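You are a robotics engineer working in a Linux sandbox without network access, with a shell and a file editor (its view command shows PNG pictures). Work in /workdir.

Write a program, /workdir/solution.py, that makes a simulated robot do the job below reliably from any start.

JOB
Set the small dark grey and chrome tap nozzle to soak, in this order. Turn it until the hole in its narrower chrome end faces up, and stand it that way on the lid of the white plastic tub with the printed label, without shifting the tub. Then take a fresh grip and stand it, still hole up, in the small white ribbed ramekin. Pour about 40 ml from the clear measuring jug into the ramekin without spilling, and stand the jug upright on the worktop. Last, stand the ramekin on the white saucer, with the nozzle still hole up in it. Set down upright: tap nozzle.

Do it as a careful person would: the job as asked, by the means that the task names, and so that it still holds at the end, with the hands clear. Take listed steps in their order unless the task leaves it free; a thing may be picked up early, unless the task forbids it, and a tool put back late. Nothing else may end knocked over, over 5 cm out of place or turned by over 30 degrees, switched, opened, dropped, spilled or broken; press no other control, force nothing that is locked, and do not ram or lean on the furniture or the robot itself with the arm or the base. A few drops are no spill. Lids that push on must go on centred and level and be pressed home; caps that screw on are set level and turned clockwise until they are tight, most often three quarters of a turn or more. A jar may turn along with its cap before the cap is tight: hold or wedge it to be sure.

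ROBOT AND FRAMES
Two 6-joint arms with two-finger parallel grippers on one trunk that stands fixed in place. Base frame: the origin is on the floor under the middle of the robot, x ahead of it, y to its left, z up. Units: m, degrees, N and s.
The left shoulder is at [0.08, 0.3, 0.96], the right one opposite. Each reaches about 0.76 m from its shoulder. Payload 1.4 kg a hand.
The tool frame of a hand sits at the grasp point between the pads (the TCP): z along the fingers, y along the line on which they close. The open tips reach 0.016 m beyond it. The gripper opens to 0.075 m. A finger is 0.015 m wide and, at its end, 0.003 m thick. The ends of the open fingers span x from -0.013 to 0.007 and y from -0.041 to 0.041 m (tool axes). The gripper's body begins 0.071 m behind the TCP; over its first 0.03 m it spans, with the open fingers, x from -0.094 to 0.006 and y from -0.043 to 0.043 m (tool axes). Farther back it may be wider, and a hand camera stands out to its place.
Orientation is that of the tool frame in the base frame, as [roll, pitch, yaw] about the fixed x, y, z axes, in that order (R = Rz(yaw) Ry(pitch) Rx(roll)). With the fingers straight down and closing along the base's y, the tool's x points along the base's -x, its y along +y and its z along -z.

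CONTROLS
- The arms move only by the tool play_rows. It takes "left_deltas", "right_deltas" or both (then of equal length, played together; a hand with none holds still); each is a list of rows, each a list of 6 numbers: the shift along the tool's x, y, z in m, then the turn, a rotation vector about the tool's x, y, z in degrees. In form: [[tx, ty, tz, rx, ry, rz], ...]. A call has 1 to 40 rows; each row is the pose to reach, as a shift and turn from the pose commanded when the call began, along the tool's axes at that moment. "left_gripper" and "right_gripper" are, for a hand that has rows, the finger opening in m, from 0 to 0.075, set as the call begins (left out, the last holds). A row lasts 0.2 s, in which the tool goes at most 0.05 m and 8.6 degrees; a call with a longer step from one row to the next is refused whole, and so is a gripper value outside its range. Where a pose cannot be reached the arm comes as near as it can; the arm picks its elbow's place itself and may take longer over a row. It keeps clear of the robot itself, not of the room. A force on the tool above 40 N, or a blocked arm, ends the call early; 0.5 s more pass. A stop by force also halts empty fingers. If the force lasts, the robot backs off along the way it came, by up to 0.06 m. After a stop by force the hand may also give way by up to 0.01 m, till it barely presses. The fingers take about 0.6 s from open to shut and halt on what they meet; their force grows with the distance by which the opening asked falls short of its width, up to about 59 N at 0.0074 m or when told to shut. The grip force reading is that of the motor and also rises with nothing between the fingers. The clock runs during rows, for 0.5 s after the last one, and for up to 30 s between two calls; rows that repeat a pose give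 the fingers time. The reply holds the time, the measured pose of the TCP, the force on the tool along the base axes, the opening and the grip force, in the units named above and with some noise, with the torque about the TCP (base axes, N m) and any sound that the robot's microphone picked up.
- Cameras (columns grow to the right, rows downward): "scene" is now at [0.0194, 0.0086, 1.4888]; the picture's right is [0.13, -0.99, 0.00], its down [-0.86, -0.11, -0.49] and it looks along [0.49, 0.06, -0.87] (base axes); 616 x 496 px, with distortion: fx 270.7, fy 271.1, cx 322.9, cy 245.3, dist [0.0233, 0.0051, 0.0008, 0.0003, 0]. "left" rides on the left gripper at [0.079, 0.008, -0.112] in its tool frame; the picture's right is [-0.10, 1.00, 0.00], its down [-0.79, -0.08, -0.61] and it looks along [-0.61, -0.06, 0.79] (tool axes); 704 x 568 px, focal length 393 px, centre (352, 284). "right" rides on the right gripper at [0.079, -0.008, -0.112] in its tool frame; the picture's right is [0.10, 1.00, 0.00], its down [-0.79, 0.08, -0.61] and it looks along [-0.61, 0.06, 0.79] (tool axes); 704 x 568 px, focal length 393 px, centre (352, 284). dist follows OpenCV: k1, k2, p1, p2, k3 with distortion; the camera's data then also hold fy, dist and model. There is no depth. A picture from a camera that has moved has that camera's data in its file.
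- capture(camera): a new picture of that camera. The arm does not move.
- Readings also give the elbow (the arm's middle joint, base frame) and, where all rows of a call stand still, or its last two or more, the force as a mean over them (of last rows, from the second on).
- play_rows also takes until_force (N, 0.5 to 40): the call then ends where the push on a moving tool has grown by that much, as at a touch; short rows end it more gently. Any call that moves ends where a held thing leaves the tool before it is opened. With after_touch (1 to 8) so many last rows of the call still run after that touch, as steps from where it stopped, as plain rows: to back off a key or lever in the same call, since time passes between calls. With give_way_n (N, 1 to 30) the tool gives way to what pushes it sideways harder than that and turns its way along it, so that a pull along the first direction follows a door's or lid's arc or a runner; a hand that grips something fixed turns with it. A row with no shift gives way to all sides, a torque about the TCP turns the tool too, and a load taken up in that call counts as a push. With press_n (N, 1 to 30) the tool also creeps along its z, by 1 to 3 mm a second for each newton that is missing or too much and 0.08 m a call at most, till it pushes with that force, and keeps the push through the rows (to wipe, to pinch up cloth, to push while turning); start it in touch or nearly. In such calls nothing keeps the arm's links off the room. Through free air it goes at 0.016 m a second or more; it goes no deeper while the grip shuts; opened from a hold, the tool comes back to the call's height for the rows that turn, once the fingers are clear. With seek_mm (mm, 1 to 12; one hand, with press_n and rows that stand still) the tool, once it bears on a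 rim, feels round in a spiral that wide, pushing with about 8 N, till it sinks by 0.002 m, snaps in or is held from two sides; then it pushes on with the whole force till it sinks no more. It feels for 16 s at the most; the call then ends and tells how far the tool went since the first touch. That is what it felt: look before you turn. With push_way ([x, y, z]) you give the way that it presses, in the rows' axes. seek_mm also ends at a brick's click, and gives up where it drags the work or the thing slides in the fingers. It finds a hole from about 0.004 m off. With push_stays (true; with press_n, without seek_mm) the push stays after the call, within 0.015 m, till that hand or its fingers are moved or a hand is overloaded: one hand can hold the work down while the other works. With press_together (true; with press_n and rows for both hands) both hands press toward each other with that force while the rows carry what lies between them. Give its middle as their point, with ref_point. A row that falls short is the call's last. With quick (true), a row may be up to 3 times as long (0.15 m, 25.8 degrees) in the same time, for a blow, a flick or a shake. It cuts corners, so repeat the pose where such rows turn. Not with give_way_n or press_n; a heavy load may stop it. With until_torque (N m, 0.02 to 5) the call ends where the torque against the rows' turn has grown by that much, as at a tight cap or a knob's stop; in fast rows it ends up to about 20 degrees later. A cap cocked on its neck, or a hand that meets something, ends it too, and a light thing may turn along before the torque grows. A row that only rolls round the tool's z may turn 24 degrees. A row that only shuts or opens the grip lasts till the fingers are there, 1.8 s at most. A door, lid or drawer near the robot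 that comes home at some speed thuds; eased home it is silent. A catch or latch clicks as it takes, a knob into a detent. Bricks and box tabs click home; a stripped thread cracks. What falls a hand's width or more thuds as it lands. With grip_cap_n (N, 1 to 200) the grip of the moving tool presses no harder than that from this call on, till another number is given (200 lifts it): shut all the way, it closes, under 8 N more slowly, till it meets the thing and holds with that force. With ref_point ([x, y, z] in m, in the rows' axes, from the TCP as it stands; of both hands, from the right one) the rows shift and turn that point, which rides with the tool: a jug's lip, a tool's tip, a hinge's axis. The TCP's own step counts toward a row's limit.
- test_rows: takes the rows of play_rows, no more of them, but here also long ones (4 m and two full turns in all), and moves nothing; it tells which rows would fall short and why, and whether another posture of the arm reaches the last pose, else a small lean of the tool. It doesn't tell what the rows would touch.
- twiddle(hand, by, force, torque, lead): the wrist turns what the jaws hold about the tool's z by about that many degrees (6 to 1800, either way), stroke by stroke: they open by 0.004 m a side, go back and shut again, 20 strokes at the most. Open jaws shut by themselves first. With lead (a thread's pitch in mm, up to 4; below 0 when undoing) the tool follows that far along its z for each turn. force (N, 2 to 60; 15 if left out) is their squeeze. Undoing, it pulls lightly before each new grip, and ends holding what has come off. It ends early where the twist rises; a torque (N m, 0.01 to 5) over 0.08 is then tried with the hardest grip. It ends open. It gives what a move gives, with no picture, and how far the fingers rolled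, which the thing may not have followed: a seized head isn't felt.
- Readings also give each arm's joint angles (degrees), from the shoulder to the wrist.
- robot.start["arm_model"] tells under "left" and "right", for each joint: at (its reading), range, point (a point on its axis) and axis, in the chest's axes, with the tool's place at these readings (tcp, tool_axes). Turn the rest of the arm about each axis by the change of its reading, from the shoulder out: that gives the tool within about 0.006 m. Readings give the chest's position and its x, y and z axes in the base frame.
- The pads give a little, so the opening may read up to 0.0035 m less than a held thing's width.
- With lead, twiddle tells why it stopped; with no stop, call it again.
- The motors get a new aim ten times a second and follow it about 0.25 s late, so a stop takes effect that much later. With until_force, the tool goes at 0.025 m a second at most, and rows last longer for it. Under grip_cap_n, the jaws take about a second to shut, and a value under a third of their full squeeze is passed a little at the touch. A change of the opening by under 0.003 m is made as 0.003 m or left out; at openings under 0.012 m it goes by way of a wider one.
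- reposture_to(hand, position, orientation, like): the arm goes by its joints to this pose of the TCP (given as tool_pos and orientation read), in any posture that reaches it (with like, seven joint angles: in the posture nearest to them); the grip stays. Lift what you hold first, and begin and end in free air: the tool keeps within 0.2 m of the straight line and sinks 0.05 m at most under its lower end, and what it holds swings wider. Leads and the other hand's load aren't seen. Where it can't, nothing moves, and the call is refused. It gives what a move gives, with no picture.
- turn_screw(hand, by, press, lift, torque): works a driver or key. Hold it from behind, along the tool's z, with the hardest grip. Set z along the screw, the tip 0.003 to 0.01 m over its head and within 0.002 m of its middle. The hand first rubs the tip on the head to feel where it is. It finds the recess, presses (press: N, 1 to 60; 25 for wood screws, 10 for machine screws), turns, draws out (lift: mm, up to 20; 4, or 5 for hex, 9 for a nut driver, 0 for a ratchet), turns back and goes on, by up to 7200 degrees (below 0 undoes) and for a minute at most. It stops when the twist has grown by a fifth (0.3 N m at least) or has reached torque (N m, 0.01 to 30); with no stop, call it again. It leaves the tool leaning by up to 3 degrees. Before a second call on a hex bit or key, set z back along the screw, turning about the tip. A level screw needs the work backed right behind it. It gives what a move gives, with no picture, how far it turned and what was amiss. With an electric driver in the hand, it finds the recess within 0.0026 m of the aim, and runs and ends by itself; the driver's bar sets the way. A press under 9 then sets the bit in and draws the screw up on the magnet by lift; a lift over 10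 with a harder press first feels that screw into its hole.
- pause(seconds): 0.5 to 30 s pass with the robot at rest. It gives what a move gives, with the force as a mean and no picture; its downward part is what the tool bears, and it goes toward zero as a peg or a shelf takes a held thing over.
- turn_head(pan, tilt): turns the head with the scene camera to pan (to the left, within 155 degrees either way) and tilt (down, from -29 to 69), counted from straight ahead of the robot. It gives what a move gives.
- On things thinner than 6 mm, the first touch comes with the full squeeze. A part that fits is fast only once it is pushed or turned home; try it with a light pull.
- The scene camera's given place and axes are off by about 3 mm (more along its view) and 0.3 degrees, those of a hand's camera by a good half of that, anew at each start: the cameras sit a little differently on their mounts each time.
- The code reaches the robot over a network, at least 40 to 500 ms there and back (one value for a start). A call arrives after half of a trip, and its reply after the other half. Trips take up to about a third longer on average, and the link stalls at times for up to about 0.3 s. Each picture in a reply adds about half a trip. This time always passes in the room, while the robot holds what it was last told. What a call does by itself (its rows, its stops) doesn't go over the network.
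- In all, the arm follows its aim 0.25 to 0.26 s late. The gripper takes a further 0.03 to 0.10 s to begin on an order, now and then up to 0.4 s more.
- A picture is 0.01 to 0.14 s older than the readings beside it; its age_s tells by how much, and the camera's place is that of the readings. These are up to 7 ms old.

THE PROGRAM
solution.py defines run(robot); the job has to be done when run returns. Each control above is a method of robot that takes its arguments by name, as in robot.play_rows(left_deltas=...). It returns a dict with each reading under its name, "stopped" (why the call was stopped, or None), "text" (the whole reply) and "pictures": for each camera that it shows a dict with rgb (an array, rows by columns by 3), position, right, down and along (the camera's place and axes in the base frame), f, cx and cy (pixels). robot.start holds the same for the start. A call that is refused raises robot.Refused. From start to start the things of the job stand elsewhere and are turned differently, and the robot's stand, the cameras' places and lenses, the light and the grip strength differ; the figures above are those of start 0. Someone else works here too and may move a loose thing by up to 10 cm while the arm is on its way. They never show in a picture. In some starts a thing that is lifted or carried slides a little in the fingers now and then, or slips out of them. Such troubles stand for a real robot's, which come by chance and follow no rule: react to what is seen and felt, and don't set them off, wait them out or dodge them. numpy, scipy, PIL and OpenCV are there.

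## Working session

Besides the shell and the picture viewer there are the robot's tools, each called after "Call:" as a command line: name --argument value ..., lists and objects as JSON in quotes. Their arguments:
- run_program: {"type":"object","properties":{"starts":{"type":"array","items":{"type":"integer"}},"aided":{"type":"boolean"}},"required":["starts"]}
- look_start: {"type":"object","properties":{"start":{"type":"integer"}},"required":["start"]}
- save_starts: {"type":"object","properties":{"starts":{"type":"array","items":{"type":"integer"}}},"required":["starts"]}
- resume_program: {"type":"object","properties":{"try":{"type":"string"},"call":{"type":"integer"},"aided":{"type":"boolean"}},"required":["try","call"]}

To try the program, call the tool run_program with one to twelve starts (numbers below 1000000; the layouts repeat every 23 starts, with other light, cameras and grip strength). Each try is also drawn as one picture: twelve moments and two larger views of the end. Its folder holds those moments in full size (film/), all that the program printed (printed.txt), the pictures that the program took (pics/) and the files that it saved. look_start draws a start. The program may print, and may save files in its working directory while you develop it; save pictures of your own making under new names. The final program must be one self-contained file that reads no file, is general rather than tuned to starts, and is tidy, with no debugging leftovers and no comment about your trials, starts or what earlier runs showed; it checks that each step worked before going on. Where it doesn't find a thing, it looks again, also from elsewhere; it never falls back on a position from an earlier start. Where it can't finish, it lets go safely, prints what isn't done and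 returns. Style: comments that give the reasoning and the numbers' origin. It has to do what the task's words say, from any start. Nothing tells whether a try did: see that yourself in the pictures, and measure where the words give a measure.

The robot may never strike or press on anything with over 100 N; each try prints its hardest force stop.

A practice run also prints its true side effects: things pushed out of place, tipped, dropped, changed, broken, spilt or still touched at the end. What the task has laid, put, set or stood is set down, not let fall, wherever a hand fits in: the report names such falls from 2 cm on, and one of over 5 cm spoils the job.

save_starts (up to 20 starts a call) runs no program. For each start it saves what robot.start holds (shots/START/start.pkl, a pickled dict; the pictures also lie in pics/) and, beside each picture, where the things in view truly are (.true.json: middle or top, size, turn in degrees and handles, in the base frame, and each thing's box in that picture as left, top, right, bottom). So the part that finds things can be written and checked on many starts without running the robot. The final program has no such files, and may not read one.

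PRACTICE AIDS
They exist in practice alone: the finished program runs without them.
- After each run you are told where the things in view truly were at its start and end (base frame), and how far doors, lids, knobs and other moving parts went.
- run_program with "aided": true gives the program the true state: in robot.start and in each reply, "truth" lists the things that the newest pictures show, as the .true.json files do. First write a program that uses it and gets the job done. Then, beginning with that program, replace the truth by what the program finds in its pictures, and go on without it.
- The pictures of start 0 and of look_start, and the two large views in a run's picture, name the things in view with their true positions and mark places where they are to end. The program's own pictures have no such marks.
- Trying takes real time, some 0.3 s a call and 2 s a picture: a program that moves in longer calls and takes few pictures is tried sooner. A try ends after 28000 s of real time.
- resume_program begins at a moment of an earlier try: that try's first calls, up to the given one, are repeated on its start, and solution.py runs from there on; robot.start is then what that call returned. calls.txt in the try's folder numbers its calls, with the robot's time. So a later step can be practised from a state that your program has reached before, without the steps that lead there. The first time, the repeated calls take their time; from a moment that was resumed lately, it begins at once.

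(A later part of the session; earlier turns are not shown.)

```bash
cd /workdir; cat src/p4_world.py src/p4b_find.py
```

```text
# ---------------------------------------------------------------- where everything is
# The readings of an arm are off by degrees, but in an orderly way: each joint has an offset, the
# arm's foot and its camera sit a little askew. One Kalman filter holds these errors together with
# the places of the things, so that every picture of a white thing also tells where the hand is.

JOINT_SPREAD = np.array([1.0, 1.0, 1.0, 3.0, 1.5, 2.5]) * DEG
JOINT_PLAY = 0.12 * DEG  # how much an offset changes from one posture to the next
SEEN, FOUND = 0.6, 0.75  # the share of an outline that must lie on edges, at a known place and at a new one


def six(length, angle):
    return np.repeat([length, angle], 3)


def loop_normals(uv):
    return across(np.roll(uv, -1, 0) - np.roll(uv, 1, 0))


def outline_of(name, view, pose, camera=None):
    """What to seek of a thing: points in its own frame, their normals, the kind of edge and its least contrast."""
    if name == "jug":  # clear plastic shows little but its rim, as a thin light line
        return JUG_RIM, loop_normals(view.project(carry(pose, JUG_RIM), camera)), "line", 5.0
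    if name in LOOPS:
        loop, kind = LOOPS[name]
        return loop, -loop_normals(view.project(carry(pose, loop), camera)), kind, 8.0
    if name in RINGS:
        points, normals = view.outline(BODIES[name], pose, camera)
        real = (np.abs(points[:, 2] - 0.06) > 0.019) | (name != "tub")  # the hull bridges the lid's overhang
        return points[real], normals[real], "light", 10.0
    if name == "fallen":  # against the dark worktop the nozzle's silhouette is faint, so its band's edges are added
        eye = origin(inverse(pose) @ (view.pose if camera is None else camera))
        arc = level(azimuth_of(eye) + np.linspace(-1.2, 1.2, 16))
        edges = [0.019 * arc + 0.0005 * Z, 0.0195 * arc + 0.0165 * Z]
        normals = [across(np.gradient(view.project(carry(pose, edge), camera), axis=0)) for edge in edges]
        points, outward, _, _ = outline_of("nozzle", view, pose, camera)
        return np.vstack([points, *edges]), np.vstack([outward, *normals]), "either", 4.0
    # The nozzle's cone mirrors its ground, so it counts only where the band is hidden.
    parts = NOZZLE_PARTS[1:] if name == "chrome" else NOZZLE_PARTS[::3]
    whole = sum(view.cover(carry(pose, part[::3]), 0, camera) for part in NOZZLE_PARTS)
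    points, normals = map(np.vstack, zip(*(view.outline(part, pose, camera) for part in parts)))
    outer = sample(whole, view.project(carry(pose, points), camera) + 2 * normals) == 0
    return points[outer], normals[outer], "either", 8.0


class World:
    def __init__(self, mounts):
        self.mounts = mounts  # each hand camera's nominal pose in its tool frame
        spreads = {"scene": six(0.005, 0.4 * DEG)}
        for hand in SIDE:
            spreads[hand, "joints"] = JOINT_SPREAD
            spreads[hand, "foot"] = six(0.008, 0.5 * DEG)
            spreads[hand, "camera"] = six(0.002, 0.2 * DEG)
        for name in BODIES:
            spreads[name] = np.array([0.1, 0.1, 1.0])  # x, y and the turn about the upright
        ends = np.cumsum([len(s) for s in spreads.values()])
        self.slot = {key: np.arange(end - len(s), end) for (key, s), end in zip(spreads.items(), ends)}
        self.x = np.zeros(ends[-1])
        self.covariance = np.diag(np.concatenate(list(spreads.values())) ** 2)
        self.floor = {}  # the height on which each thing stands; held and unfound things have none
        self.host = None  # the white thing that bears the nozzle, if any
        self.lying = True  # whether the nozzle lies on its side
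        self.water = 0.0  # ml in the ramekin

    # ---- what the state means

    def foot(self, hand, x):
        return nudge(shift(arm_base(hand)), x[self.slot[hand, "foot"]]) @ shift(-arm_base(hand))

    def arm(self, hand, q, x=None):
        """The true pose of the tool, and the true places of the joints, at the readings q."""
        x = self.x if x is None else x
        tool, joints = forward(hand, q + x[self.slot[hand, "joints"]])
        return self.foot(hand, x) @ tool, carry(self.foot(hand, x), joints)

    def readings_for(self, hand, tool):
        q, slack = backward(hand, inverse(self.foot(hand, self.x)) @ tool)
        return q - self.x[self.slot[hand, "joints"]], slack

    def mount(self, hand, x=None):
        return nudge(self.mounts[hand], (self.x if x is None else x)[self.slot[hand, "camera"]])

    def camera(self, view, x):
        if view.camera == "scene":
            return nudge(view.given, x[self.slot["scene"]])
        return self.arm(view.camera, view.q, x)[0] @ self.mount(view.camera, x)

    def standing(self, name, place):
        """A thing's pose at a place (x, y and its turn)."""
        place = np.asarray(place)
        pose = shift(place * [1, 1, 0] + self.floor.get(name, WORKTOP) * Z) @ spin(Z, place[..., 2])
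        if name != "nozzle" or not self.lying:
            return pose
        if self.host:  # in a dish its band and its thread, 4 cm apart, may ride up the slope
            ends = carry(pose, [-0.02 * X, 0.02 * X])[..., :2] - self.where(self.host)[:2]
            reach = np.linalg.norm(ends, axis=-1) + 0.006  # a round end meets a slope before its middle does
            band, thread = np.moveaxis(np.interp(reach, *zip(*PROFILES[self.host])) - SEATS[self.host], -1, 0)
            pose = raised_by((band + thread) / 2, pose) @ spin(Y, np.arctan2(band - thread, 0.04))
        return pose @ LYING

    def pose(self, name):
        return self.standing(name, self.x[self.slot[name]])

    def features(self, name):
        """The outlines that a thing is known by."""
        if name == "nozzle" and self.host == "ramekin" and not self.lying:
            return ["hole", "chrome"]  # the ramekin's wall hides the band, and drops of water may hide the hole
        if name == "nozzle" and self.host is None and self.lying:
            return ["fallen"]
        if name == "ramekin" and self.floor.get(name, WORKTOP) > WORKTOP:
            return ["rim"]  # white on the white saucer, only this stands out
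        return [name]

    def where(self, name):
        return origin(self.pose(name))

    def put(self, name, place, floor=WORKTOP):
        """Start a thing's place anew, as good to about 2 cm."""
        slot = self.slot[name]
        if name == self.host:  # the nozzle rides along
            self.x[self.slot["nozzle"][:2]] += place[:2] - self.x[slot[:2]]
            self.floor["nozzle"] = floor + SEATS[name]
        self.x[slot[:len(place)]] = place
        self.covariance[slot] = self.covariance[:, slot] = 0
        self.covariance[slot, slot] = np.array([0.02, 0.02, 0.3]) ** 2
        self.floor[name] = floor

    def leave(self, name, pose, floor):
        """A thing has left the hand in this pose."""
        if name == "nozzle":
            self.lying = pose[2, 2] < 0.7
            pose = pose @ inverse(LYING) if self.lying else pose
        self.put(name, [*pose[:2, 3], azimuth_of(pose[:3, 0])], floor)

    def supposing(self, name, floor, **facts):
        """A copy in which a thing stands at the given height, for trying places out."""
        other = copy(self)
        vars(other).update(facts, floor={**self.floor, name: floor})
        return other

    def loosen(self, key, spread):
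        self.covariance[self.slot[key], self.slot[key]] += spread ** 2

    # ---- keeping clear

    def room(self, centres, radii, ignore=()):
        """The least distance of balls (the last stack axis) from the worktop and the things on it."""
        obstacles = [(name, self.where(name)) for name in self.floor if name not in ignore]
        if "jug" in dict(obstacles):
            obstacles += [("handle", p) for p in carry(self.pose("jug"), [-0.058 * X, 0.07 * X, 0.088 * X])]
        distance = centres[..., 2] - WORKTOP + ("worktop" in ignore)
        for name, foot in obstacles:
            offset = centres - foot
            row, column = (np.clip(np.round(v * 1000), 0, 399).astype(int)
                           for v in (offset[..., 2], np.hypot(offset[..., 0], offset[..., 1])))
            distance = np.minimum(distance, DISTANCES[name][row, column])
        return (distance - radii).min(-1)

    def ease(self, hand, tool):
        """How far poses stay within the arm's limits, in radians; a centimetre of reach counts as 10 degrees."""
        q, slack = self.readings_for(hand, tool)
        return np.minimum(np.minimum(q - LOWEST, HIGHEST - q).min(-1), slack * 1000 * DEG)

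    # ---- learning from pictures

    def expect(self, measure):
        """What the numbers measure(x) should be, how they depend on the state, and how sure that is."""
        mean = measure(self.x)
        slope = np.array([(measure(self.x + 1e-5 * e) - mean) / 1e-5 for e in np.eye(len(self.x))]).T
        return mean, slope, slope @ self.covariance @ slope.T + 1e-8 * np.eye(len(mean))

    def absorb(self, expected, fitted, certainty):
        mean, slope, spread = expected
        gain = self.covariance @ slope.T @ np.linalg.inv(spread)
        self.x = self.x + gain @ (fitted - mean)
        self.covariance = self.covariance - gain @ (spread - certainty) @ gain.T

    def see_fingers(self, view, gap):
        """Learn how a camera sits on its hand, from the open fingers before a plain ground."""
        hand = view.camera
        edges = []
        for side in (-1, 1):
            corners = finger(gap, side)
            for a, b, outward, count in ((0, 1, 1, 8), (1, 2, 1, 8), (3, 4, -1, 8), (4, 5, -1, 6), (6, 0, 1, 2)):
                edges.append((corners[a] + np.linspace(0.2, 0.8, count)[:, None] * (corners[b] - corners[a]),
                              outward * side))
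        points = np.vstack([line for line, _ in edges])
        normals = np.vstack([across(np.gradient(view.project(line, self.mounts[hand]), axis=0)) * sign
                             for line, sign in edges])
        trace = Trace("fingers", view, lambda z: view.project(points, nudge(self.mounts[hand], z)), normals, "dark")
        expected = self.expect(lambda x: x[self.slot[hand, "camera"]])
        z, certainty, support = fit(lambda z: [trace], expected[0], expected[2], (20, 14, 9, 5, 3, 3))
        if share(support, "fingers") > SEEN:
            self.absorb(expected, z, certainty)
        return share(support, "fingers")

    def traces(self, view, names, z):
        """The outlines of things for z = (the camera's nudge, then the place of each thing)."""
        camera = nudge(view.pose, z[:6])
        poses = {name: self.pose(name) for name in self.floor}
        poses.update({name: self.standing(name, z[6 + 3 * k:9 + 3 * k]) for k, name in enumerate(names)})
        covers = {name: view.cover(carry(pose, BODIES[name][::4]), 4, camera) for name, pose in poses.items()}
        far = {name: np.linalg.norm(origin(pose) - origin(camera)) for name, pose in poses.items()}
        result = []
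        for k, name, feature in ((k, name, f) for k, name in enumerate(names) for f in self.features(name)):
            points, normals, kind, contrast = outline_of(feature, view, poses[name], camera)
            placed = carry(poses[name], points)
            uv = view.project(placed, camera)
            clear = sample(view.free, uv) > 0
            for other, cover in covers.items():
                if name == "nozzle" and other == self.host:  # what is below the host's rim shows only through it
                    top = carry(poses[other], circle(*RINGS[other][-1]))
                    clear &= (placed[:, 2] > top[0, 2]) | (sample(view.cover(top, -3, camera), uv) > 0)
                elif other == name or (feature, other) == ("rim", "saucer"):
                    continue
                elif far[other] < far[name] or name != "nozzle" and other != "jug":
                    clear &= sample(cover, uv) == 0  # hidden, or light before a light ground

            def pixels(z, k=k, name=name, points=points[clear]):
                return view.project(carry(self.standing(name, z[6 + 3 * k:9 + 3 * k]), points), nudge(view.pose, z[:6]))

            # The shapes are good to 0.8 mm, but the ramekin may stand 3 degrees aslant in the saucer's well.
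            within = max(1.3, (0.002 if feature == "rim" else 0.0008) * view.focal[0] / far[name])
            result.append(Trace(name, view, pixels, normals[clear], kind, contrast, within))
        return result

    def in_view(self, view, name):
        top = carry(self.pose(name), TOP_EDGES[name])
        sight = origin(view.pose) - top.mean(0)
        # A flat view shows a rim as a mere line, which will do only for a solid thing close by.
        telling = unit(sight)[2] > 0.3 or name == "nozzle" or name != "jug" and np.linalg.norm(sight) < 0.2
        return telling and view.in_front(top) and sample(view.free, view.project(top)).sum() >= 5

    def aim(self, view, names):
        """A first guess at a hand camera's nudge: the turn about the wrist that suits the edges best."""
        z = np.concatenate([np.zeros(6)] + [self.x[self.slot[name]] for name in names])
        smooth = blur(np.log(view.grey + 20), 3)
        slopes = np.dstack([np.gradient(smooth, axis=1), np.gradient(smooth, axis=0)])
        slopes *= cv2.erode(view.free, np.ones((9, 9), np.uint8))[..., None]
        outlines = [view.outline(BODIES[name], self.pose(name)) for name in names]
        points = np.vstack([carry(self.pose(name), p[::3]) for name, (p, _) in zip(names, outlines)])
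        normals = np.vstack([n[::3] for _, n in outlines])
        steps = np.arange(-8, 8.1, 1.0) * DEG
        turns = np.stack(grid(steps, steps, steps), -1)
        poses = turn(turns, origin(self.arm(view.camera, view.q)[0] @ shift(-WRIST_TO_TCP))) @ view.pose
        score = np.clip(-(sample(slopes, view.project(points, poses)) * normals).sum(-1), -0.06, 0.06).sum(-1)
        score *= np.exp(-0.5 * (turns ** 2).sum(1) / (12 * DEG) ** 2)
        return difference(poses[score.argmax()], view.pose)

    def match(self, view, names, nudged, slack, reaches):
        """Fit the camera and the named things, each allowed to lie off its place by a further `slack`."""
        def measure(x):
            return np.concatenate([difference(self.camera(view, x), view.pose)] + [x[self.slot[n]] for n in names])

        mean, _, spread = expected = self.expect(measure)
        spread = spread + np.diag([0] * 6 + [slack ** 2] * 3 * len(names))
        start = np.append(nudged, mean[6:])
        z, certainty, support = fit(lambda z: self.traces(view, names, z), start, spread, reaches, mean)
        return expected, z, certainty, support

    def see(self, view, also=None):
        """Learn from the white things in a picture, and from one more.

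        Returns, for each of them that enough is in view of, whether it is where it should be.
        """
        if view.camera != "scene":
            self.loosen((view.camera, "joints"), JOINT_PLAY)
        view.pose = self.camera(view, self.x)
        names = [name for name in self.floor if (name in RINGS or name == also) and self.in_view(view, name)]
        if not names:
            return {}
        spread = self.expect(lambda x: difference(self.camera(view, x), view.pose))[2]
        unsure = np.trace(spread[3:, 3:]) > (1.5 * DEG) ** 2
        nudged = self.aim(view, [name for name in names if name in RINGS] or names) if unsure else np.zeros(6)

        # First let each thing go where its edges are, so that one that was moved can't mislead.
        (mean, _, _), z, certainty, support = self.match(view, names, nudged, 0 if unsure else 0.01, (20, 12, 7, 4, 3))
        seen = []
        for k, name in enumerate(names):
            place = slice(6 + 3 * k, 8 + 3 * k)
            moved = np.linalg.norm(z[place] - mean[place]) > 0.004 + 2 * np.sqrt(np.trace(certainty[place, place]))
            if share(support, name, 50 if moved else 20) > (FOUND if moved else SEEN):
                seen.append(name)
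                if moved:
                    self.put(name, z[6 + 3 * k:9 + 3 * k], self.floor[name])
        if seen:
            expected, z, certainty, closer = self.match(view, seen, z[:6], 0.0, (12, 6, 3, 3))
            seen = [name for name in seen if share(closer, name) > SEEN]
        if seen:
            self.absorb(expected, z, certainty)
            view.pose = self.camera(view, self.x)
        return {name: name in seen for name in support if name in seen or support[name][0] >= 30}


# ---------------------------------------------------------------- finding things
# An outline is swept over many places for a rough score; the best few are then fitted properly.

def places_about(middle, half, step):
    """A level grid of places; `half` is its half width, or a pair of them."""
    x, y = grid(*(np.arange(-h, h + step / 2, step) for h in np.broadcast_to(half, 2)))
    return middle + np.column_stack([x, y, 0 * x])


def pixel_size(view, point):
    return np.linalg.norm(point - origin(view.pose)) / view.focal[0]


def slopes(view, sigma):
    """Steps in brightness as a field of gradients, scaled so that a doubling gives about 0.3."""
    smooth = blur(np.log(view.grey + 20), sigma) * sigma
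    return np.dstack([np.gradient(smooth, axis=1), np.gradient(smooth, axis=0)]) * view.free[..., None]


def ridges(view, sigma):
    """Thin light lines as a field that gives their strength when dotted with squares(normal)."""
    down, right = np.gradient(blur(np.log(view.grey + 20), sigma))
    field = -sigma ** 2 * np.dstack([np.gradient(right, axis=1), np.gradient(right, axis=0), np.gradient(down, axis=0)])
    return field * (view.free / (1 + (sigma * np.hypot(down, right) / 0.06) ** 2))[..., None]  # a step is no line


def squares(normals):
    x, y = np.moveaxis(normals, -1, 0)
    return np.stack([x * x, 2 * x * y, y * y], -1)


def sweep(view, field, points, weights, poses, cap, shape=np.positive):
    """The mean response of an outline in each pose; the cap keeps a few strong edges from winning."""
    responses = ((sample(field, view.project(carry(chunk, points))) * weights).sum(-1)
                 for chunk in np.array_split(poses, len(poses) // 10000 + 1))
    return np.concatenate([np.clip(shape(response) / cap, -1, 1).mean(-1) for response in responses])


def peaks(places, score, count, apart):
    score, found = score.copy(), []
    for _ in range(count):
        found.append(places[score.argmax()])
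        score[np.linalg.norm(places - found[-1], axis=1) < apart] = -np.inf
    return found


def find_white(world, view, name, middle, half):
    """Seek a white thing about a point, and at that point's height. Returns its place, or None."""
    step = 0.004
    places = places_about(middle, half, step)
    for other in set(world.floor) & set(RINGS) - {name}:
        if world.floor[other] == middle[2]:  # it can't stand inside another
            apart = RINGS[name][0][0] + RINGS[other][0][0] - 0.01
            places = places[np.linalg.norm(places - world.where(other), axis=1) > apart]
    world = world.supposing(name, middle[2])
    top = circle(*RINGS[name][-1], 32)
    field = slopes(view, max(1.2, 0.7 * step / pixel_size(view, middle)))
    score = sweep(view, field, top, loop_normals(view.project(top + middle)), shift(places), 0.2)
    best = FOUND, None
    for place in peaks(places, score, 6, 0.02):
        if not view.in_front(top + place):
            continue
        start = np.append(np.zeros(6), place)
        spread = np.diag(np.append(six(0.002, 0.1 * DEG), [0.01] * 3) ** 2)
        z, _, support = fit(lambda z: world.traces(view, [name], z), start, spread, (8, 5, 3, 3))
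        if share(support, name, 26) > best[0]:
            best = share(support, name, 26), z[6:8]
    return best[1]


def glints(world, view):
    """How much of each pixel's surroundings is as full of small edges as chrome is."""
    busy = blur((np.linalg.norm(slopes(view, 1.0), axis=-1) > 0.06).astype(np.float32), 2)
    for name in set(world.floor) - {"nozzle"}:  # ribs and print are busy too, but chrome may lie before them
        busy *= 1 - 0.5 * view.cover(carry(world.pose(name), BODIES[name][::4]), 3)
    return busy


def shine(view, busy, pose, poses):
    """How busy the nozzle's cone and thread are, and how calm its band and its ground, in poses near a given one."""
    eye = azimuth_of(origin(inverse(pose) @ view.pose))
    front, flanks = np.linspace(-0.8, 0.8, 5), np.array([-90, 90]) * DEG
    patches = [(0.6, front, [(0.018, 0.021), (0.017, 0.026), (0.015, 0.031), (0.013, 0.036), (0.013, 0.041)]),
               (0.3, front, [(0.016, 0.046), (0.016, 0.05), (0.016, 0.054)]),
               (-0.5, front, [(0.02, 0.006), (0.02, 0.01)]),
               (-0.5, flanks, [(0.027, 0.004), (0.027, 0.014), (0.025, 0.026), (0.023, 0.038), (0.024, 0.05)])]
    total = 0.0
    for weight, sides, rings in patches:
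        points = np.vstack([radius * level(eye + sides) + height * Z for radius, height in rings])
        total = total + weight * sample(busy, view.project(carry(poses, points))).mean(-1)
    return total


def find_nozzle(world, view, host, middle, half, lying):
    """Seek the nozzle about a point of what bears it. Returns how well it fits best, from 0 to 1, and where."""
    step = 0.002
    places = places_about(middle, half, step) * [1, 1, 0]
    if host:
        places = places[np.linalg.norm((places - middle)[:, :2], axis=1) <= half]
    else:
        places = places[world.room(places[:, None] + (WORKTOP + 0.019) * Z, 0.012, ["nozzle", "worktop"]) > 0]
    if not len(places):
        return 0.0, None
    field = slopes(view, max(1.0, 0.6 * step / pixel_size(view, middle)))
    world = world.supposing("nozzle", middle[2], host=host, lying=lying)
    fallen = "fallen" in world.features("nozzle")  # then its outline alone tells too little
    busy = glints(world, view) if fallen else None

    def rough(angle, places):
        pose = world.standing("nozzle", np.append(places[:, :2].mean(0), angle))
        poses = world.standing("nozzle", places + angle * Z)
        score = shine(view, busy, pose, poses) if fallen else 0.0
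        for feature in world.features("nozzle"):
            points, normals, kind, _ = outline_of(feature, view, pose)
            every = slice(None, None, len(points) // 40 + 1)
            shape = {"either": np.abs, "light": np.negative, "dark": np.positive}[kind]
            score = score + sweep(view, field, points[every], normals[every], poses, 0.1, shape)
        return score

    turns = np.arange(-180, 180, 10) * DEG if lying else np.zeros(1)
    # A turn counts as the way that it moves the nozzle's ends.
    trials = np.vstack([np.hstack([places[:, :2], np.tile(0.02 * level(a)[:2], (len(places), 1))]) for a in turns])
    best, white = (0.0, None), np.percentile(view.grey[view.free > 0], 95)
    for trial in peaks(trials, np.concatenate([rough(angle, places) for angle in turns]), 6, 0.008):
        start = np.concatenate([np.zeros(6), trial[:2], [azimuth_of(trial[2:])]])
        spread = np.diag(np.append(six(0.0005, 0.05 * DEG), [0.004, 0.004, 0.15]) ** 2)
        z, _, _ = fit(lambda z: world.traces(view, ["nozzle"], z), start, spread, (6, 4, 3, 3))
        if fallen:  # scaled to match: the nozzle gives 1.05 and more, a spoon 1.0, gleams up to 0.9
            fits = rough(z[8], z[None, 6:] * [1, 1, 0])[0] / 2
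        else:
            fits = max(trace.share(z, 36) for trace in world.traces(view, ["nozzle"], z))
        # The lines of an empty white vessel may fit as well, but the nozzle is under half as bright.
        part = NOZZLE_PARTS[-1] if "hole" in world.features("nozzle") else BODIES["nozzle"]
        inside = view.grey[view.cover(carry(world.standing("nozzle", z[6:]), part[::4])) & view.free > 0]
        if fits > best[0] and np.sum(inside < 0.7 * white) > 0.5 * len(inside):
            best = fits, z[6:]
    return best


# For each load: the point that it swings about, how far (in m and radians) it lies off by the mere
# give of the pads, and the steps in which larger slides and swings are sought.
PLAY = {"nozzle": (0.047 * Z, six(0.002, 1.2 * DEG), six(0.004, 7 * DEG)),
        "ramekin": (None, six(0.002, 3 * DEG), six(0.004, 5 * DEG)),
        "jug": (None, six(0.002, 1.2 * DEG), six(0.005, 4 * DEG))}


def fit_hold(view, tool, name, hold, enough=FOUND):
    """How a load really sits in the tool frame, by a picture; as `hold` says if that shows nothing better.

    The load can only slide and swing in the pads' plane. That is tried if not enough of it fits about where it was.
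    """
    view = copy(view)
    view.free = view.with_loads
    pivot, give, steps = PLAY[name]
    pivot = shift(np.zeros(3) if pivot is None else carry(hold, [pivot])[0])

    def moved(z):
        return nudge(pivot, z) @ inverse(pivot) @ hold

    def trace(feature, z):
        points, normals, kind, contrast = outline_of(feature, view, tool @ moved(z))
        clear = sample(view.free, view.project(carry(tool @ moved(z), points))) > 0
        return Trace(name, view, lambda z: view.project(carry(tool @ moved(z), points[clear])), normals[clear],
                     "either" if kind == "light" else kind, contrast, 1.5 if name == "jug" else 2.0)

    def traces(z):
        hole = name == "nozzle" and origin(inverse(tool @ moved(z)) @ view.pose)[2] > NOZZLE_LENGTH + 0.04
        return [trace(feature, z) for feature in [name] + ["hole"] * bool(hole)]

    def fitted(counts):
        z, _, support = fit(traces, counts * steps, np.diag(give ** 2), (14, 9, 6, 4, 3)[name != "ramekin":])
        return share(support, name, 50) - 0.03 * np.linalg.norm(counts), z  # among equals the nearest wins

    fits, z = fitted(np.zeros(6))
    if DEBUG and enough > .5: print('  hold', name, z[:3] * 1e3, z[3:] / DEG, round(fits, 2))
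    if fits < enough:
        tries = np.stack(grid(range(-3, 4), [0], range(-3, 4), [0], range(-2, 3), [0]), -1)
        fits, z = max(map(fitted, tries), key=lambda result: result[0])
        if DEBUG: print('  hold wide', z[:3] * 1e3, z[3:] / DEG, round(fits, 2))
    return moved(z * (fits > 0.55))


DEBUG = True


def find_jug(world, view, middle, half):
    """Seek the jug by its rim. Returns its best place, the share of the rim that fits, and that of the spout."""
    step = 0.0025
    places = places_about(middle, half, step)
    field = ridges(view, max(0.9, 0.6 * step / pixel_size(view, middle + JUG_HEIGHT * Z)))
    for name in set(world.floor) & set(RINGS):  # white rims would outshine it
        field *= 1 - view.cover(carry(world.pose(name), BODIES[name][::4]), 3)[..., None]
        places = places[np.linalg.norm((places - world.where(name))[:, :2], axis=1) > JUG_FOOT + RINGS[name][0][0]]
    ring = circle(JUG_RADIUS, JUG_HEIGHT, 48)
    score = sweep(view, field, ring, squares(loop_normals(view.project(ring + middle))), shift(places), 0.02)

    def lines(poses, points):
        uv = view.project(carry(poses, points))
        normals = across(np.gradient(uv, axis=1).reshape(-1, 2)).reshape(uv.shape)
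        return np.clip((sample(field, uv) * squares(normals)).sum(-1), -0.03, 0.03).mean(-1)

    turns = np.arange(-180, 180, 4) * DEG
    spout = JUG_RIM[np.abs(AROUND) < 1.3 * SPOUT_WIDTH]
    spread = np.diag(np.append(six(0.0005, 0.05 * DEG), [0.004, 0.004, 0.1]) ** 2)
    best = None, 0.0, 0.0
    for place in peaks(places, score, 6, 0.015):
        # The spout is where the line bulges out, and where it is missing from the circle.
        poses = shift(place) @ spin(Z, turns)
        votes = lines(poses, spout) - lines(poses, unit(spout * [1, 1, 0]) * JUG_RADIUS + JUG_HEIGHT * Z)
        for heading in peaks(level(turns), votes, 2, 0.5):
            start = np.concatenate([np.zeros(6), place[:2], [azimuth_of(heading)]])
            z, _, support = fit(lambda z: world.traces(view, ["jug"], z), start, spread, (5, 3, 3))
            if share(support, "jug", 80) > best[1]:
                pose = world.standing("jug", z[6:])
                uv = view.project(carry(pose, spout))
                offset, strength = view.edges(uv, across(np.gradient(uv, axis=0)), 3, "line")
                best = z[6:], share(support, "jug", 80), np.mean((np.abs(offset) < 1.5) & (strength > 5))
    return best
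```

```bash
cd /workdir; cat src/p5_motion.py
```

```text
# ---------------------------------------------------------------- moving
# The joints are springs with friction, so a command has to lead the posture that is wanted:
# by the load's torque over the stiffness, by the friction in the direction of travel, and by
# whatever else the last move showed. Both figures were fitted to commands against readings.

STIFFNESS = np.array([80, 80, 80, 10, 10, 10])  # N m a radian
FRICTION = np.array([0.16, 0.15, 0.42, 0.36, 0.14, 0.24]) * DEG
FRICTION_BY_REACH = np.array([0, 1.2, 0, 0, 0, 0]) * DEG  # more for each metre that the wrist is out
FLEX = 0.12 * DEG  # how much each newton of load may bend an arm without the readings telling
BRISK, CALM, GENTLE = (0.03, 6 * DEG), (0.012, 3 * DEG), (0.004, 1.5 * DEG)  # the most that a row goes
PARKED = np.array([-85, -10, 85, 70, 90, 0]) * DEG  # swung outward, out of the head's view
ALOFT = WORKTOP + 0.2  # a hand above this clears the jug, the tallest thing about
OTHER = {"left": "right", "right": "left"}


Taken = namedtuple("Taken", "pose floor opening width")  # where a load stood; the finger gap before and after


class Trouble(Exception):
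    """A step did not work out; the text tells why."""


def paced(path, pace):
    """Rows along a path of poses, which speed up and slow down smoothly."""
    steps = difference(path[1:], path[:-1])
    costs = np.maximum(np.linalg.norm(steps[:, :3], axis=1) / pace[0], np.linalg.norm(steps[:, 3:], axis=1) / pace[1])
    walked = np.append(0, np.cumsum(costs + 1e-9))
    ramp = min(3, int(walked[-1]))  # rows of speeding up, and as many of slowing down
    count = int(np.ceil(walked[-1])) + ramp
    speeds = np.minimum(np.minimum(np.arange(1, count + 1), np.arange(count, 0, -1)), ramp + 1)
    places = np.interp(np.cumsum(speeds) / speeds.sum() * walked[-1], walked, np.arange(len(path)))
    before = np.minimum(places.astype(int), len(steps) - 1)
    return nudge(path[before], steps[before] * (places - before)[:, None])


def apart(body, other):
    """The least distance between two sets of balls; the first may be a stack of sets."""
    (centres, radii), (places, sizes) = body, other
    least = np.inf
    for place, size in zip(places, sizes):
        least = np.minimum(least, (np.linalg.norm(centres - place, axis=-1) - radii).min(-1) - size)
    return least


def cheapest_way(cost, start, goal):
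    """The chain of neighbouring cells with the least sum of costs, as rows of indices; and that sum."""
    total = np.full(cost.shape, np.inf)
    total[goal] = 0
    for _ in range(2 * sum(cost.shape)):
        total = np.minimum(total, minimum_filter(total, 3) + cost)
    steps = np.stack(grid(*[[-1, 0, 1]] * cost.ndim), -1)
    chain = [start]
    while 0 < total[tuple(chain[-1])] < np.inf:
        near = np.clip(chain[-1] + steps, 0, np.array(cost.shape) - 1)
        chain.append(near[total[tuple(near.T)].argmin()])
    return np.array(chain), total[start]


class Rig:
    """The robot, moved in true poses: the world model turns them into what the arms should read."""

    def __init__(self, robot):
        self.robot = robot
        self.readings = dict(robot.start)
        self.world = World({hand: inverse(self.read(hand)) @ View(hand, robot.start["pictures"][hand]).given
                            for hand in SIDE})
        self.aim = {hand: self.q(hand) for hand in SIDE}  # the last command, as joint angles
        self.heading = {hand: np.zeros(6) for hand in SIDE}  # the way that each joint last went
        self.rest = {hand: np.zeros(6) for hand in SIDE}  # the lead that load and friction don't explain
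        self.held = {}  # hand: (name of the thing, its pose in the tool frame)
        self.taken = {}  # hand: how its load was taken
        self.swaying = False  # whether an arm has just made more than a gentle move

    def call(self, control, **arguments):
        """Use a control. Raises Trouble if the call is stopped or a load is lost."""
        reply = getattr(self.robot, control)(**arguments)
        self.readings.update(reply)
        stopped = reply.get("stopped") or next((key for key in reply if "out of reach" in key), None)
        for hand in SIDE:
            if stopped and hand + "_deltas" in arguments:
                self.aim[hand] = self.q(hand)  # a stop makes the measured pose the command
                self.heading[hand], self.rest[hand] = np.zeros((2, 6))
            if hand in self.held and self.gap(hand) < self.taken[hand].width / 2:
                below = self.load(hand)
                name, _ = self.held.pop(hand)
                self.world.leave(name, below, WORKTOP)
                raise Trouble(f"the {name} slipped out of the {hand} hand")
        if stopped:
            raise Trouble(f"a move was stopped: {stopped}")
        return reply

    def q(self, hand):
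        return np.array(self.readings[hand + "_joint angles"])[JOINTS] * DEG

    def gap(self, hand):
        return self.readings[hand + "_finger_gap"]

    def read(self, hand):
        angles = np.array(self.readings[hand + "_orientation"]) * DEG
        return shift(self.readings[hand + "_tool_pos"]) @ spin(Z, angles[2]) @ spin(Y, angles[1]) @ spin(X, angles[0])

    def tool(self, hand):
        return self.world.arm(hand, self.q(hand))[0]

    def load(self, hand):
        """The pose of what a hand holds."""
        return self.tool(hand) @ self.held[hand][1]

    # ---- rows

    def give(self, hand, q):
        """The lead that each joint needs for each newton of the load's weight."""
        name, hold = self.held[hand]
        nearby = q[..., None, :] + 1e-4 * np.vstack([np.zeros(6), np.eye(6)])
        heights = origin(forward(hand, nearby)[0] @ hold @ shift(WEIGHTS[name][1] * Z))[..., 2]
        return (heights[..., 1:] - heights[..., :1]) / 1e-4 / STIFFNESS

    def sag(self, hand, q):
        return WEIGHTS[self.held[hand][0]][0] * self.give(hand, q) if hand in self.held else 0 * q

    def command(self, hand, aims, pace, gap=None):
        """Play rows through the given aims. Rows count from the last command, so that is kept track of."""
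        path = forward(hand, np.vstack([self.aim[hand], aims]))[0]
        base, rows = path[0], paced(path, pace)
        self.swaying = pace != GENTLE
        for first in range(0, len(rows), 40):
            deltas = inverse(base) @ rows[first:first + 40]
            arguments = {hand + "_deltas": np.hstack([origin(deltas), rotvec_of(deltas) / DEG]).tolist()}
            if gap is not None:
                arguments[hand + "_gripper"] = gap
            base = base @ deltas[-1]
            self.aim[hand] = aims[-1] if first + 40 >= len(rows) else backward(hand, base)[0]
            self.call("play_rows", **arguments)

    def play(self, hand, way, pace, gap=None, learn=True):
        """Run through joint readings. `learn` takes the miss at the end into the lead of the next move."""
        last = way[-1] - np.vstack([self.q(hand), way])[-6:][0]
        self.heading[hand] = np.where(np.abs(last) > 0.1 * DEG, np.sign(last), self.heading[hand])
        reach = np.linalg.norm((forward(hand, way[-1])[1][2] - arm_base(hand))[:2])
        friction = (FRICTION + FRICTION_BY_REACH * reach) * self.heading[hand]
        aims = way + self.sag(hand, way) + friction + self.rest[hand]
        aims = np.vstack([self.aim[hand], np.clip(aims, LOWEST, HIGHEST)])
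        self.command(hand, aims[1:], pace, gap)
        if np.linalg.norm(origin(forward(hand, way[-1])[0]) - origin(self.read(hand))) > 0.04:
            self.command(hand, aims[-2::-1], pace)  # softness doesn't explain that much, so back out
            raise Trouble(f"the {hand} hand didn't get where it was sent")
        if learn:  # only a part of it, as friction scatters
            self.rest[hand] = self.rest[hand] + 0.6 * (way[-1] - self.q(hand))

    def postures(self, hand, poses):
        if self.world.ease(hand, poses).min() < -DEG:
            raise Trouble(f"the {hand} arm can't reach where it has to")
        return self.world.readings_for(hand, poses)[0]

    def follow(self, hand, path, pace=CALM, **options):
        self.play(hand, self.postures(hand, path), pace, **options)

    def slide(self, hand, goal, pace=CALM, **options):
        """Go straight to a pose."""
        self.follow(hand, blend(self.tool(hand), goal, 9)[1:], pace, **options)

    def settle(self, hand, goal, within=0.002, tries=3):
        """Correct what sag and friction leave of the way to a pose."""
        for _ in range(tries):
            miss = difference(goal, self.tool(hand))
            if np.linalg.norm(miss[:3]) < within and np.linalg.norm(miss[3:]) < within / 0.1:
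                break
            self.slide(hand, goal, GENTLE)

    def grip(self, hand, gap, force=200):
        self.call("play_rows", **{hand + "_deltas": [[0.0] * 6] * 2, hand + "_gripper": gap, "grip_cap_n": force})

    # ---- keeping clear

    def body(self, hand, q, gap, load=None):
        """An arm with its hand and load, as the centres and radii of balls."""
        tool, joints = self.world.arm(hand, q)
        parts = hand_balls(gap)
        if load:
            name, hold = load
            parts = np.vstack([parts, np.column_stack([carry(hold, LOADS[name][:, :3]), LOADS[name][:, 3]])])
        centres, radii = arm_balls(joints)
        return np.concatenate([carry(tool, parts[:, :3]), centres], -2), np.append(parts[:, 3], radii)

    def parked(self, hand):
        return np.abs(self.q(hand) - PARKED).max() < 10 * DEG

    def room(self, hand, q, gap, load=None, ignore=()):
        """How far an arm at the readings q stays from the things, the worktop and the other arm."""
        body = self.body(hand, q, gap, load)
        room = self.world.room(*body, ignore)
        other = OTHER[hand]
        if not self.parked(other):
            room = np.minimum(room, apart(body, self.body(other, self.q(other), self.gap(other), self.held.get(other))))
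        return room

    def comfort(self, hand, poses, gap, wanted, ignore=(), load=None):
        """1 for poses with 15 degrees left at each joint and the wanted room; below 0 for impossible ones."""
        score = np.minimum(self.world.ease(hand, poses) / (15 * DEG), 1.0)
        able = score > 0
        if able.any():
            room = self.room(hand, self.world.readings_for(hand, poses[able])[0], gap, load, ignore)
            score[able] = np.minimum(score[able], room / wanted)
        return score

    # ---- ways through the room

    def go(self, hand, ways, pace, gap=None, wide=0.03):
        """Take the first of several ways that keeps `wide` clear, but for its ends, or else the clearest."""
        best = np.inf, None
        for way in ways:
            room = self.room(hand, way, max(self.gap(hand), gap or 0), self.held.get(hand))
            gone = np.append(0, np.cumsum(np.abs(np.diff(way, axis=0)).max(1)))
            wanted = np.minimum(wide, np.minimum(room[0] + 0.06 * gone, room[-1] + 0.06 * (gone[-1] - gone)))
            lack = (wanted - room).max()
            if lack < best[0]:
                best = lack, way
            if lack < 0.004:
                break
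        if best[0] > 0.75 * wide:
            raise Trouble(f"the {hand} arm finds no clear way")
        self.play(hand, best[1], pace, gap)

    def tipped_back(self, hand, q, height):
        """The posture with the shoulder tipped back until the hand and its load are above a height."""
        postures = q - np.arange(0, max(q[1] - LOWEST[1] - 8 * DEG, DEG), 2 * DEG)[:, None] * np.eye(6)[1]
        centres, radii = self.body(hand, postures, OPEN, self.held.get(hand))
        lowest = (centres[..., 2] - radii)[:, :-6].min(-1)  # the last six balls are the arm's
        return postures[np.argmax(np.minimum(lowest, height))]

    def swing(self, hand, goal, pace=BRISK, gap=None):
        """Go by the joints to a posture, lifting the arm over whatever is in the way."""
        def ways(start):
            for height in (0, *(ALOFT + np.arange(-0.1, 0.11, 0.04))):
                corners = [start, self.tipped_back(hand, start, height), self.tipped_back(hand, goal, height), goal]
                yield np.vstack([np.linspace(a, b, 20) for a, b in zip(corners, corners[1:]) if (a != b).any()])

        self.rest[hand] = np.zeros(6)
        self.go(hand, ways(self.q(hand)), pace, gap)

    def travel(self, hand, goal, pace=BRISK, gap=None):
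        self.swing(hand, self.postures(hand, goal), pace, gap)

    def route(self, hand, load, start, goal, ignore=()):
        """A way for an upright load between two poses, round things rather than over them. Also its cost."""
        whole = difference(goal, start)
        count = int(np.ceil(max(np.linalg.norm(whole[:3]) / 0.02, np.linalg.norm(whole[3:]) / (10 * DEG), 1)))
        sideways = level(azimuth_of(whole[:3]) + np.pi / 2)

        def poses(along, aside, up, twist):  # in cells of 2 cm, 1.5 cm and 10 degrees
            off = np.column_stack([0.02 * (aside - 6)[:, None] * sideways + 0.015 * up[:, None] * Z, (twist - 3)[:, None] * 10 * DEG * Z])
            return nudge(nudge(start, along[:, None] / count * whole), off) @ inverse(load[1])

        shape = count + 1, 13, 8, 7
        _, aside, up, twist = cells = grid(*map(np.arange, shape))
        comfort = self.comfort(hand, poses(*cells), 0.01, 0.03, ["worktop", *ignore], load)
        cost = 1 + 2.5 * up + 0.1 * (np.abs(aside - 6) + np.abs(twist - 3)) + 100 * (1 - comfort) ** 2
        cost = np.where(comfort < 0.1, np.inf, cost).reshape(shape)
        cost[0, 6, 0, 3] = 1  # however tight it is where the load is, it can leave
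        chain, total = cheapest_way(cost, (0, 6, 0, 3), (count, 6, 0, 3))
        chain = np.pad(chain, [(2, 2), (0, 0)], "edge")
        return poses(*gaussian_filter1d(chain.astype(float), 0.6, 0, mode="nearest").T), total

    def ferry(self, hand, goal, ignore=()):
        path, cost = self.route(hand, self.held[hand], self.load(hand), goal, ignore)
        if not np.isfinite(cost):
            raise Trouble(f"there is no clear way for the {self.held[hand][0]}")
        self.follow(hand, path)

    def park(self, hand):
        if not self.parked(hand):
            self.swing(hand, PARKED)

    # ---- taking and setting down

    def take(self, hand, name, widths, force, hold=None):
        """Shut the fingers on a part whose width should read between two figures."""
        opening = self.gap(hand)
        self.grip(hand, 0.0, force)
        if DEBUG: print('gap', self.gap(hand), SHOW(name))
        if not widths[0] <= self.gap(hand) <= widths[1]:
            self.grip(hand, opening)
            raise Trouble(f"the fingers missed the {name}")
        pose = self.world.pose(name)
        self.taken[hand] = Taken(pose, self.world.floor.pop(name), opening, self.gap(hand))
        self.held[hand] = name, inverse(self.tool(hand)) @ pose if hold is None else hold
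        self.world.loosen((hand, "joints"), FLEX * WEIGHTS[name][0])

    def lift(self, hand, height):
        """Raise a load straight up to a height above where it stood."""
        goal = raised_by(self.taken[hand].pose[2, 3] + height - self.load(hand)[2, 3], self.tool(hand))
        self.slide(hand, goal, GENTLE)
        self.settle(hand, goal, 0.004, 2)

    def set_down(self, hand, place, floor):
        """Lower a load till it stands, which it should in the pose `place`, and let go of it."""
        name, hold = self.held[hand]
        goal = place @ inverse(hold)
        self.slide(hand, raised_by(0.022, goal))
        self.settle(hand, raised_by(0.022, goal), 0.004)
        self.slide(hand, raised_by(0.012, goal), GENTLE)
        self.settle(hand, raised_by(0.012, goal), 0.0025, 2)
        self.slide(hand, goal, GENTLE, learn=False)
        # The force readings are too rough to feel the touch. But the arm is soft, so it stays behind
        # once the load stands. Easing its lead presses straight down, where a lower aim would shove.
        for _ in range(6):
            above = self.load(hand)[2, 3] - place[2, 3]
            q = self.world.readings_for(hand, raised_by(above, goal))[0]
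            give = self.give(hand, q)
            self.play(hand, q[None] - 0.005 * give / (STIFFNESS * give ** 2).sum(), GENTLE, learn=False)
            if DEBUG: print('   press', (origin(self.load(hand)) - origin(place)) * 1e3, round(above * 1e3, 1))
            if self.load(hand)[2, 3] - place[2, 3] > above - 0.0015:
                break
        else:
            raise Trouble(f"the {name} met nothing to stand on")
        if above > (0.025 if name == "jug" else 0.012):  # only the jug's handle is long enough to slide that far
            raise Trouble(f"something is in the {name}'s way")
        # Slacken the arm first, or it would spring when the fingers open.
        stood = self.load(hand)
        del self.held[hand]
        self.heading[hand], self.rest[hand] = np.zeros((2, 6))
        self.world.loosen((hand, "joints"), FLEX * WEIGHTS[name][0])
        self.play(hand, self.q(hand)[None], GENTLE, learn=False)
        self.grip(hand, self.taken[hand].opening + 0.004)
        if DEBUG: print('stood', origin(stood), angle_between(stood[:3, 2], Z) / DEG, SHOW(name))
        self.world.leave(name, stood, floor)
        self.withdraw(hand)

    def withdraw(self, hand, distance=0.05):
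        """Take the hand off a thing: back along the fingers or upward, whichever way is clearest."""
        tool = self.tool(hand)
        ways = unit(-tool[:3, 2] + np.array([0, 0.5, 1, 3, 30])[:, None] * Z)
        paths = shift(ways[:, None] * np.linspace(0, distance, 9)[1:, None]) @ tool
        able = np.cumprod(self.world.ease(hand, paths) > 0, -1).sum(-1)
        room = self.room(hand, self.world.readings_for(hand, paths)[0], self.gap(hand), self.held.get(hand))
        best = np.argmax(0.002 * able + np.minimum(room, 0.004).mean(-1) - 0.0003 * np.arange(len(ways)))
        if DEBUG and best: print('   withdraw', best, able, np.minimum(room, 0.004).mean(-1) * 1e3)
        if able[best]:
            self.follow(hand, paths[best, :able[best]])

    # ---- pictures

    def view(self, camera):
        """A new picture, with the robot's own parts and its loads masked out."""
        if self.swaying and camera != "scene":  # by up to 15 mm, which dies away in 0.6 s
            self.swaying = False
            self.call("pause", seconds=0.7)
        view = View(camera, self.call("capture", camera=camera)["pictures"][camera])
        view.q = None if camera == "scene" else self.q(camera)
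        view.pose = self.world.camera(view, self.world.x)
        for hand in SIDE:
            tool, joints = self.world.arm(hand, self.q(hand))
            parts = [carry(tool, part) for part in hand_parts(self.gap(hand))]
            if hand != camera:
                cube = 0.045 * np.stack(grid([-1, 1], [-1, 1], [-1, 1]), -1)
                chain = [arm_base(hand), *joints, origin(tool @ shift([-0.044, 0, -0.11]))]
                parts += [np.vstack([a + cube, b + cube]) for a, b in zip(chain, chain[1:])]
            for part in parts:
                view.free &= 1 - view.cover(part, 5)
        view.with_loads = view.free.copy()
        for hand, (name, _) in self.held.items():
            view.free &= 1 - view.cover(carry(self.load(hand), BODIES[name][::4]), 8)
        return view

    def check_hold(self, hand, view, point=None, least=0.0, enough=FOUND):
        """Measure how a load sits in the fingers by now: it droops, and it may slide.

        Given a point of the load, only that point's shift counts, and only if it exceeds `least`.
        """
        name, hold = self.held[hand]
        found = fit_hold(view, self.tool(hand), name, hold, enough)
        if point is not None:
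            off = (carry(found, [point]) - carry(hold, [point]))[0]
            found = shift(off * (np.linalg.norm(off) > least)) @ hold
            if DEBUG and np.linalg.norm(off) > least: print('   slid', off * 1e3)
        self.held[hand] = name, found

    def vantages(self, hand, target, distance, pitch, azimuth=None):
        """Tool poses whose camera looks at a point, and how far each is from the one asked for."""
        if azimuth is None:
            azimuth = azimuth_of(target - arm_base(hand))
        aside, steeper, farther = grid(np.arange(-60, 61, 15) * DEG, np.arange(-18, 37, 6) * DEG, [0, 0.04, 0.08, 0.14])
        ray = np.array([-0.3, 0, 0.954])  # the middle of the picture's part that the fingers leave free
        eye = origin(self.world.mounts[hand]) + (distance + farther[:, None]) * ray
        poses = shift(target) @ pointing(azimuth + aside, pitch + steeper) @ shift(-eye)
        return poses, 0.3 * np.abs(aside) + np.abs(steeper) + 2.5 * farther

    def look(self, hand, target, distance, pitch=25 * DEG, azimuth=None):
        """Bring a hand's camera before a point and take a picture."""
        poses, cost = self.vantages(hand, target, distance, pitch, azimuth)
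        comfort = self.comfort(hand, poses, OPEN, 0.07, load=self.held.get(hand))
        if comfort.max() < 0.3:
            raise Trouble(f"the {hand} hand can't get a view")
        best = poses[np.argmin(cost + 10 * np.maximum(0.5 - comfort, 0))]
        self.travel(hand, best, *((CALM, None) if hand in self.held else (BRISK, OPEN)))
        return self.view(hand)
```

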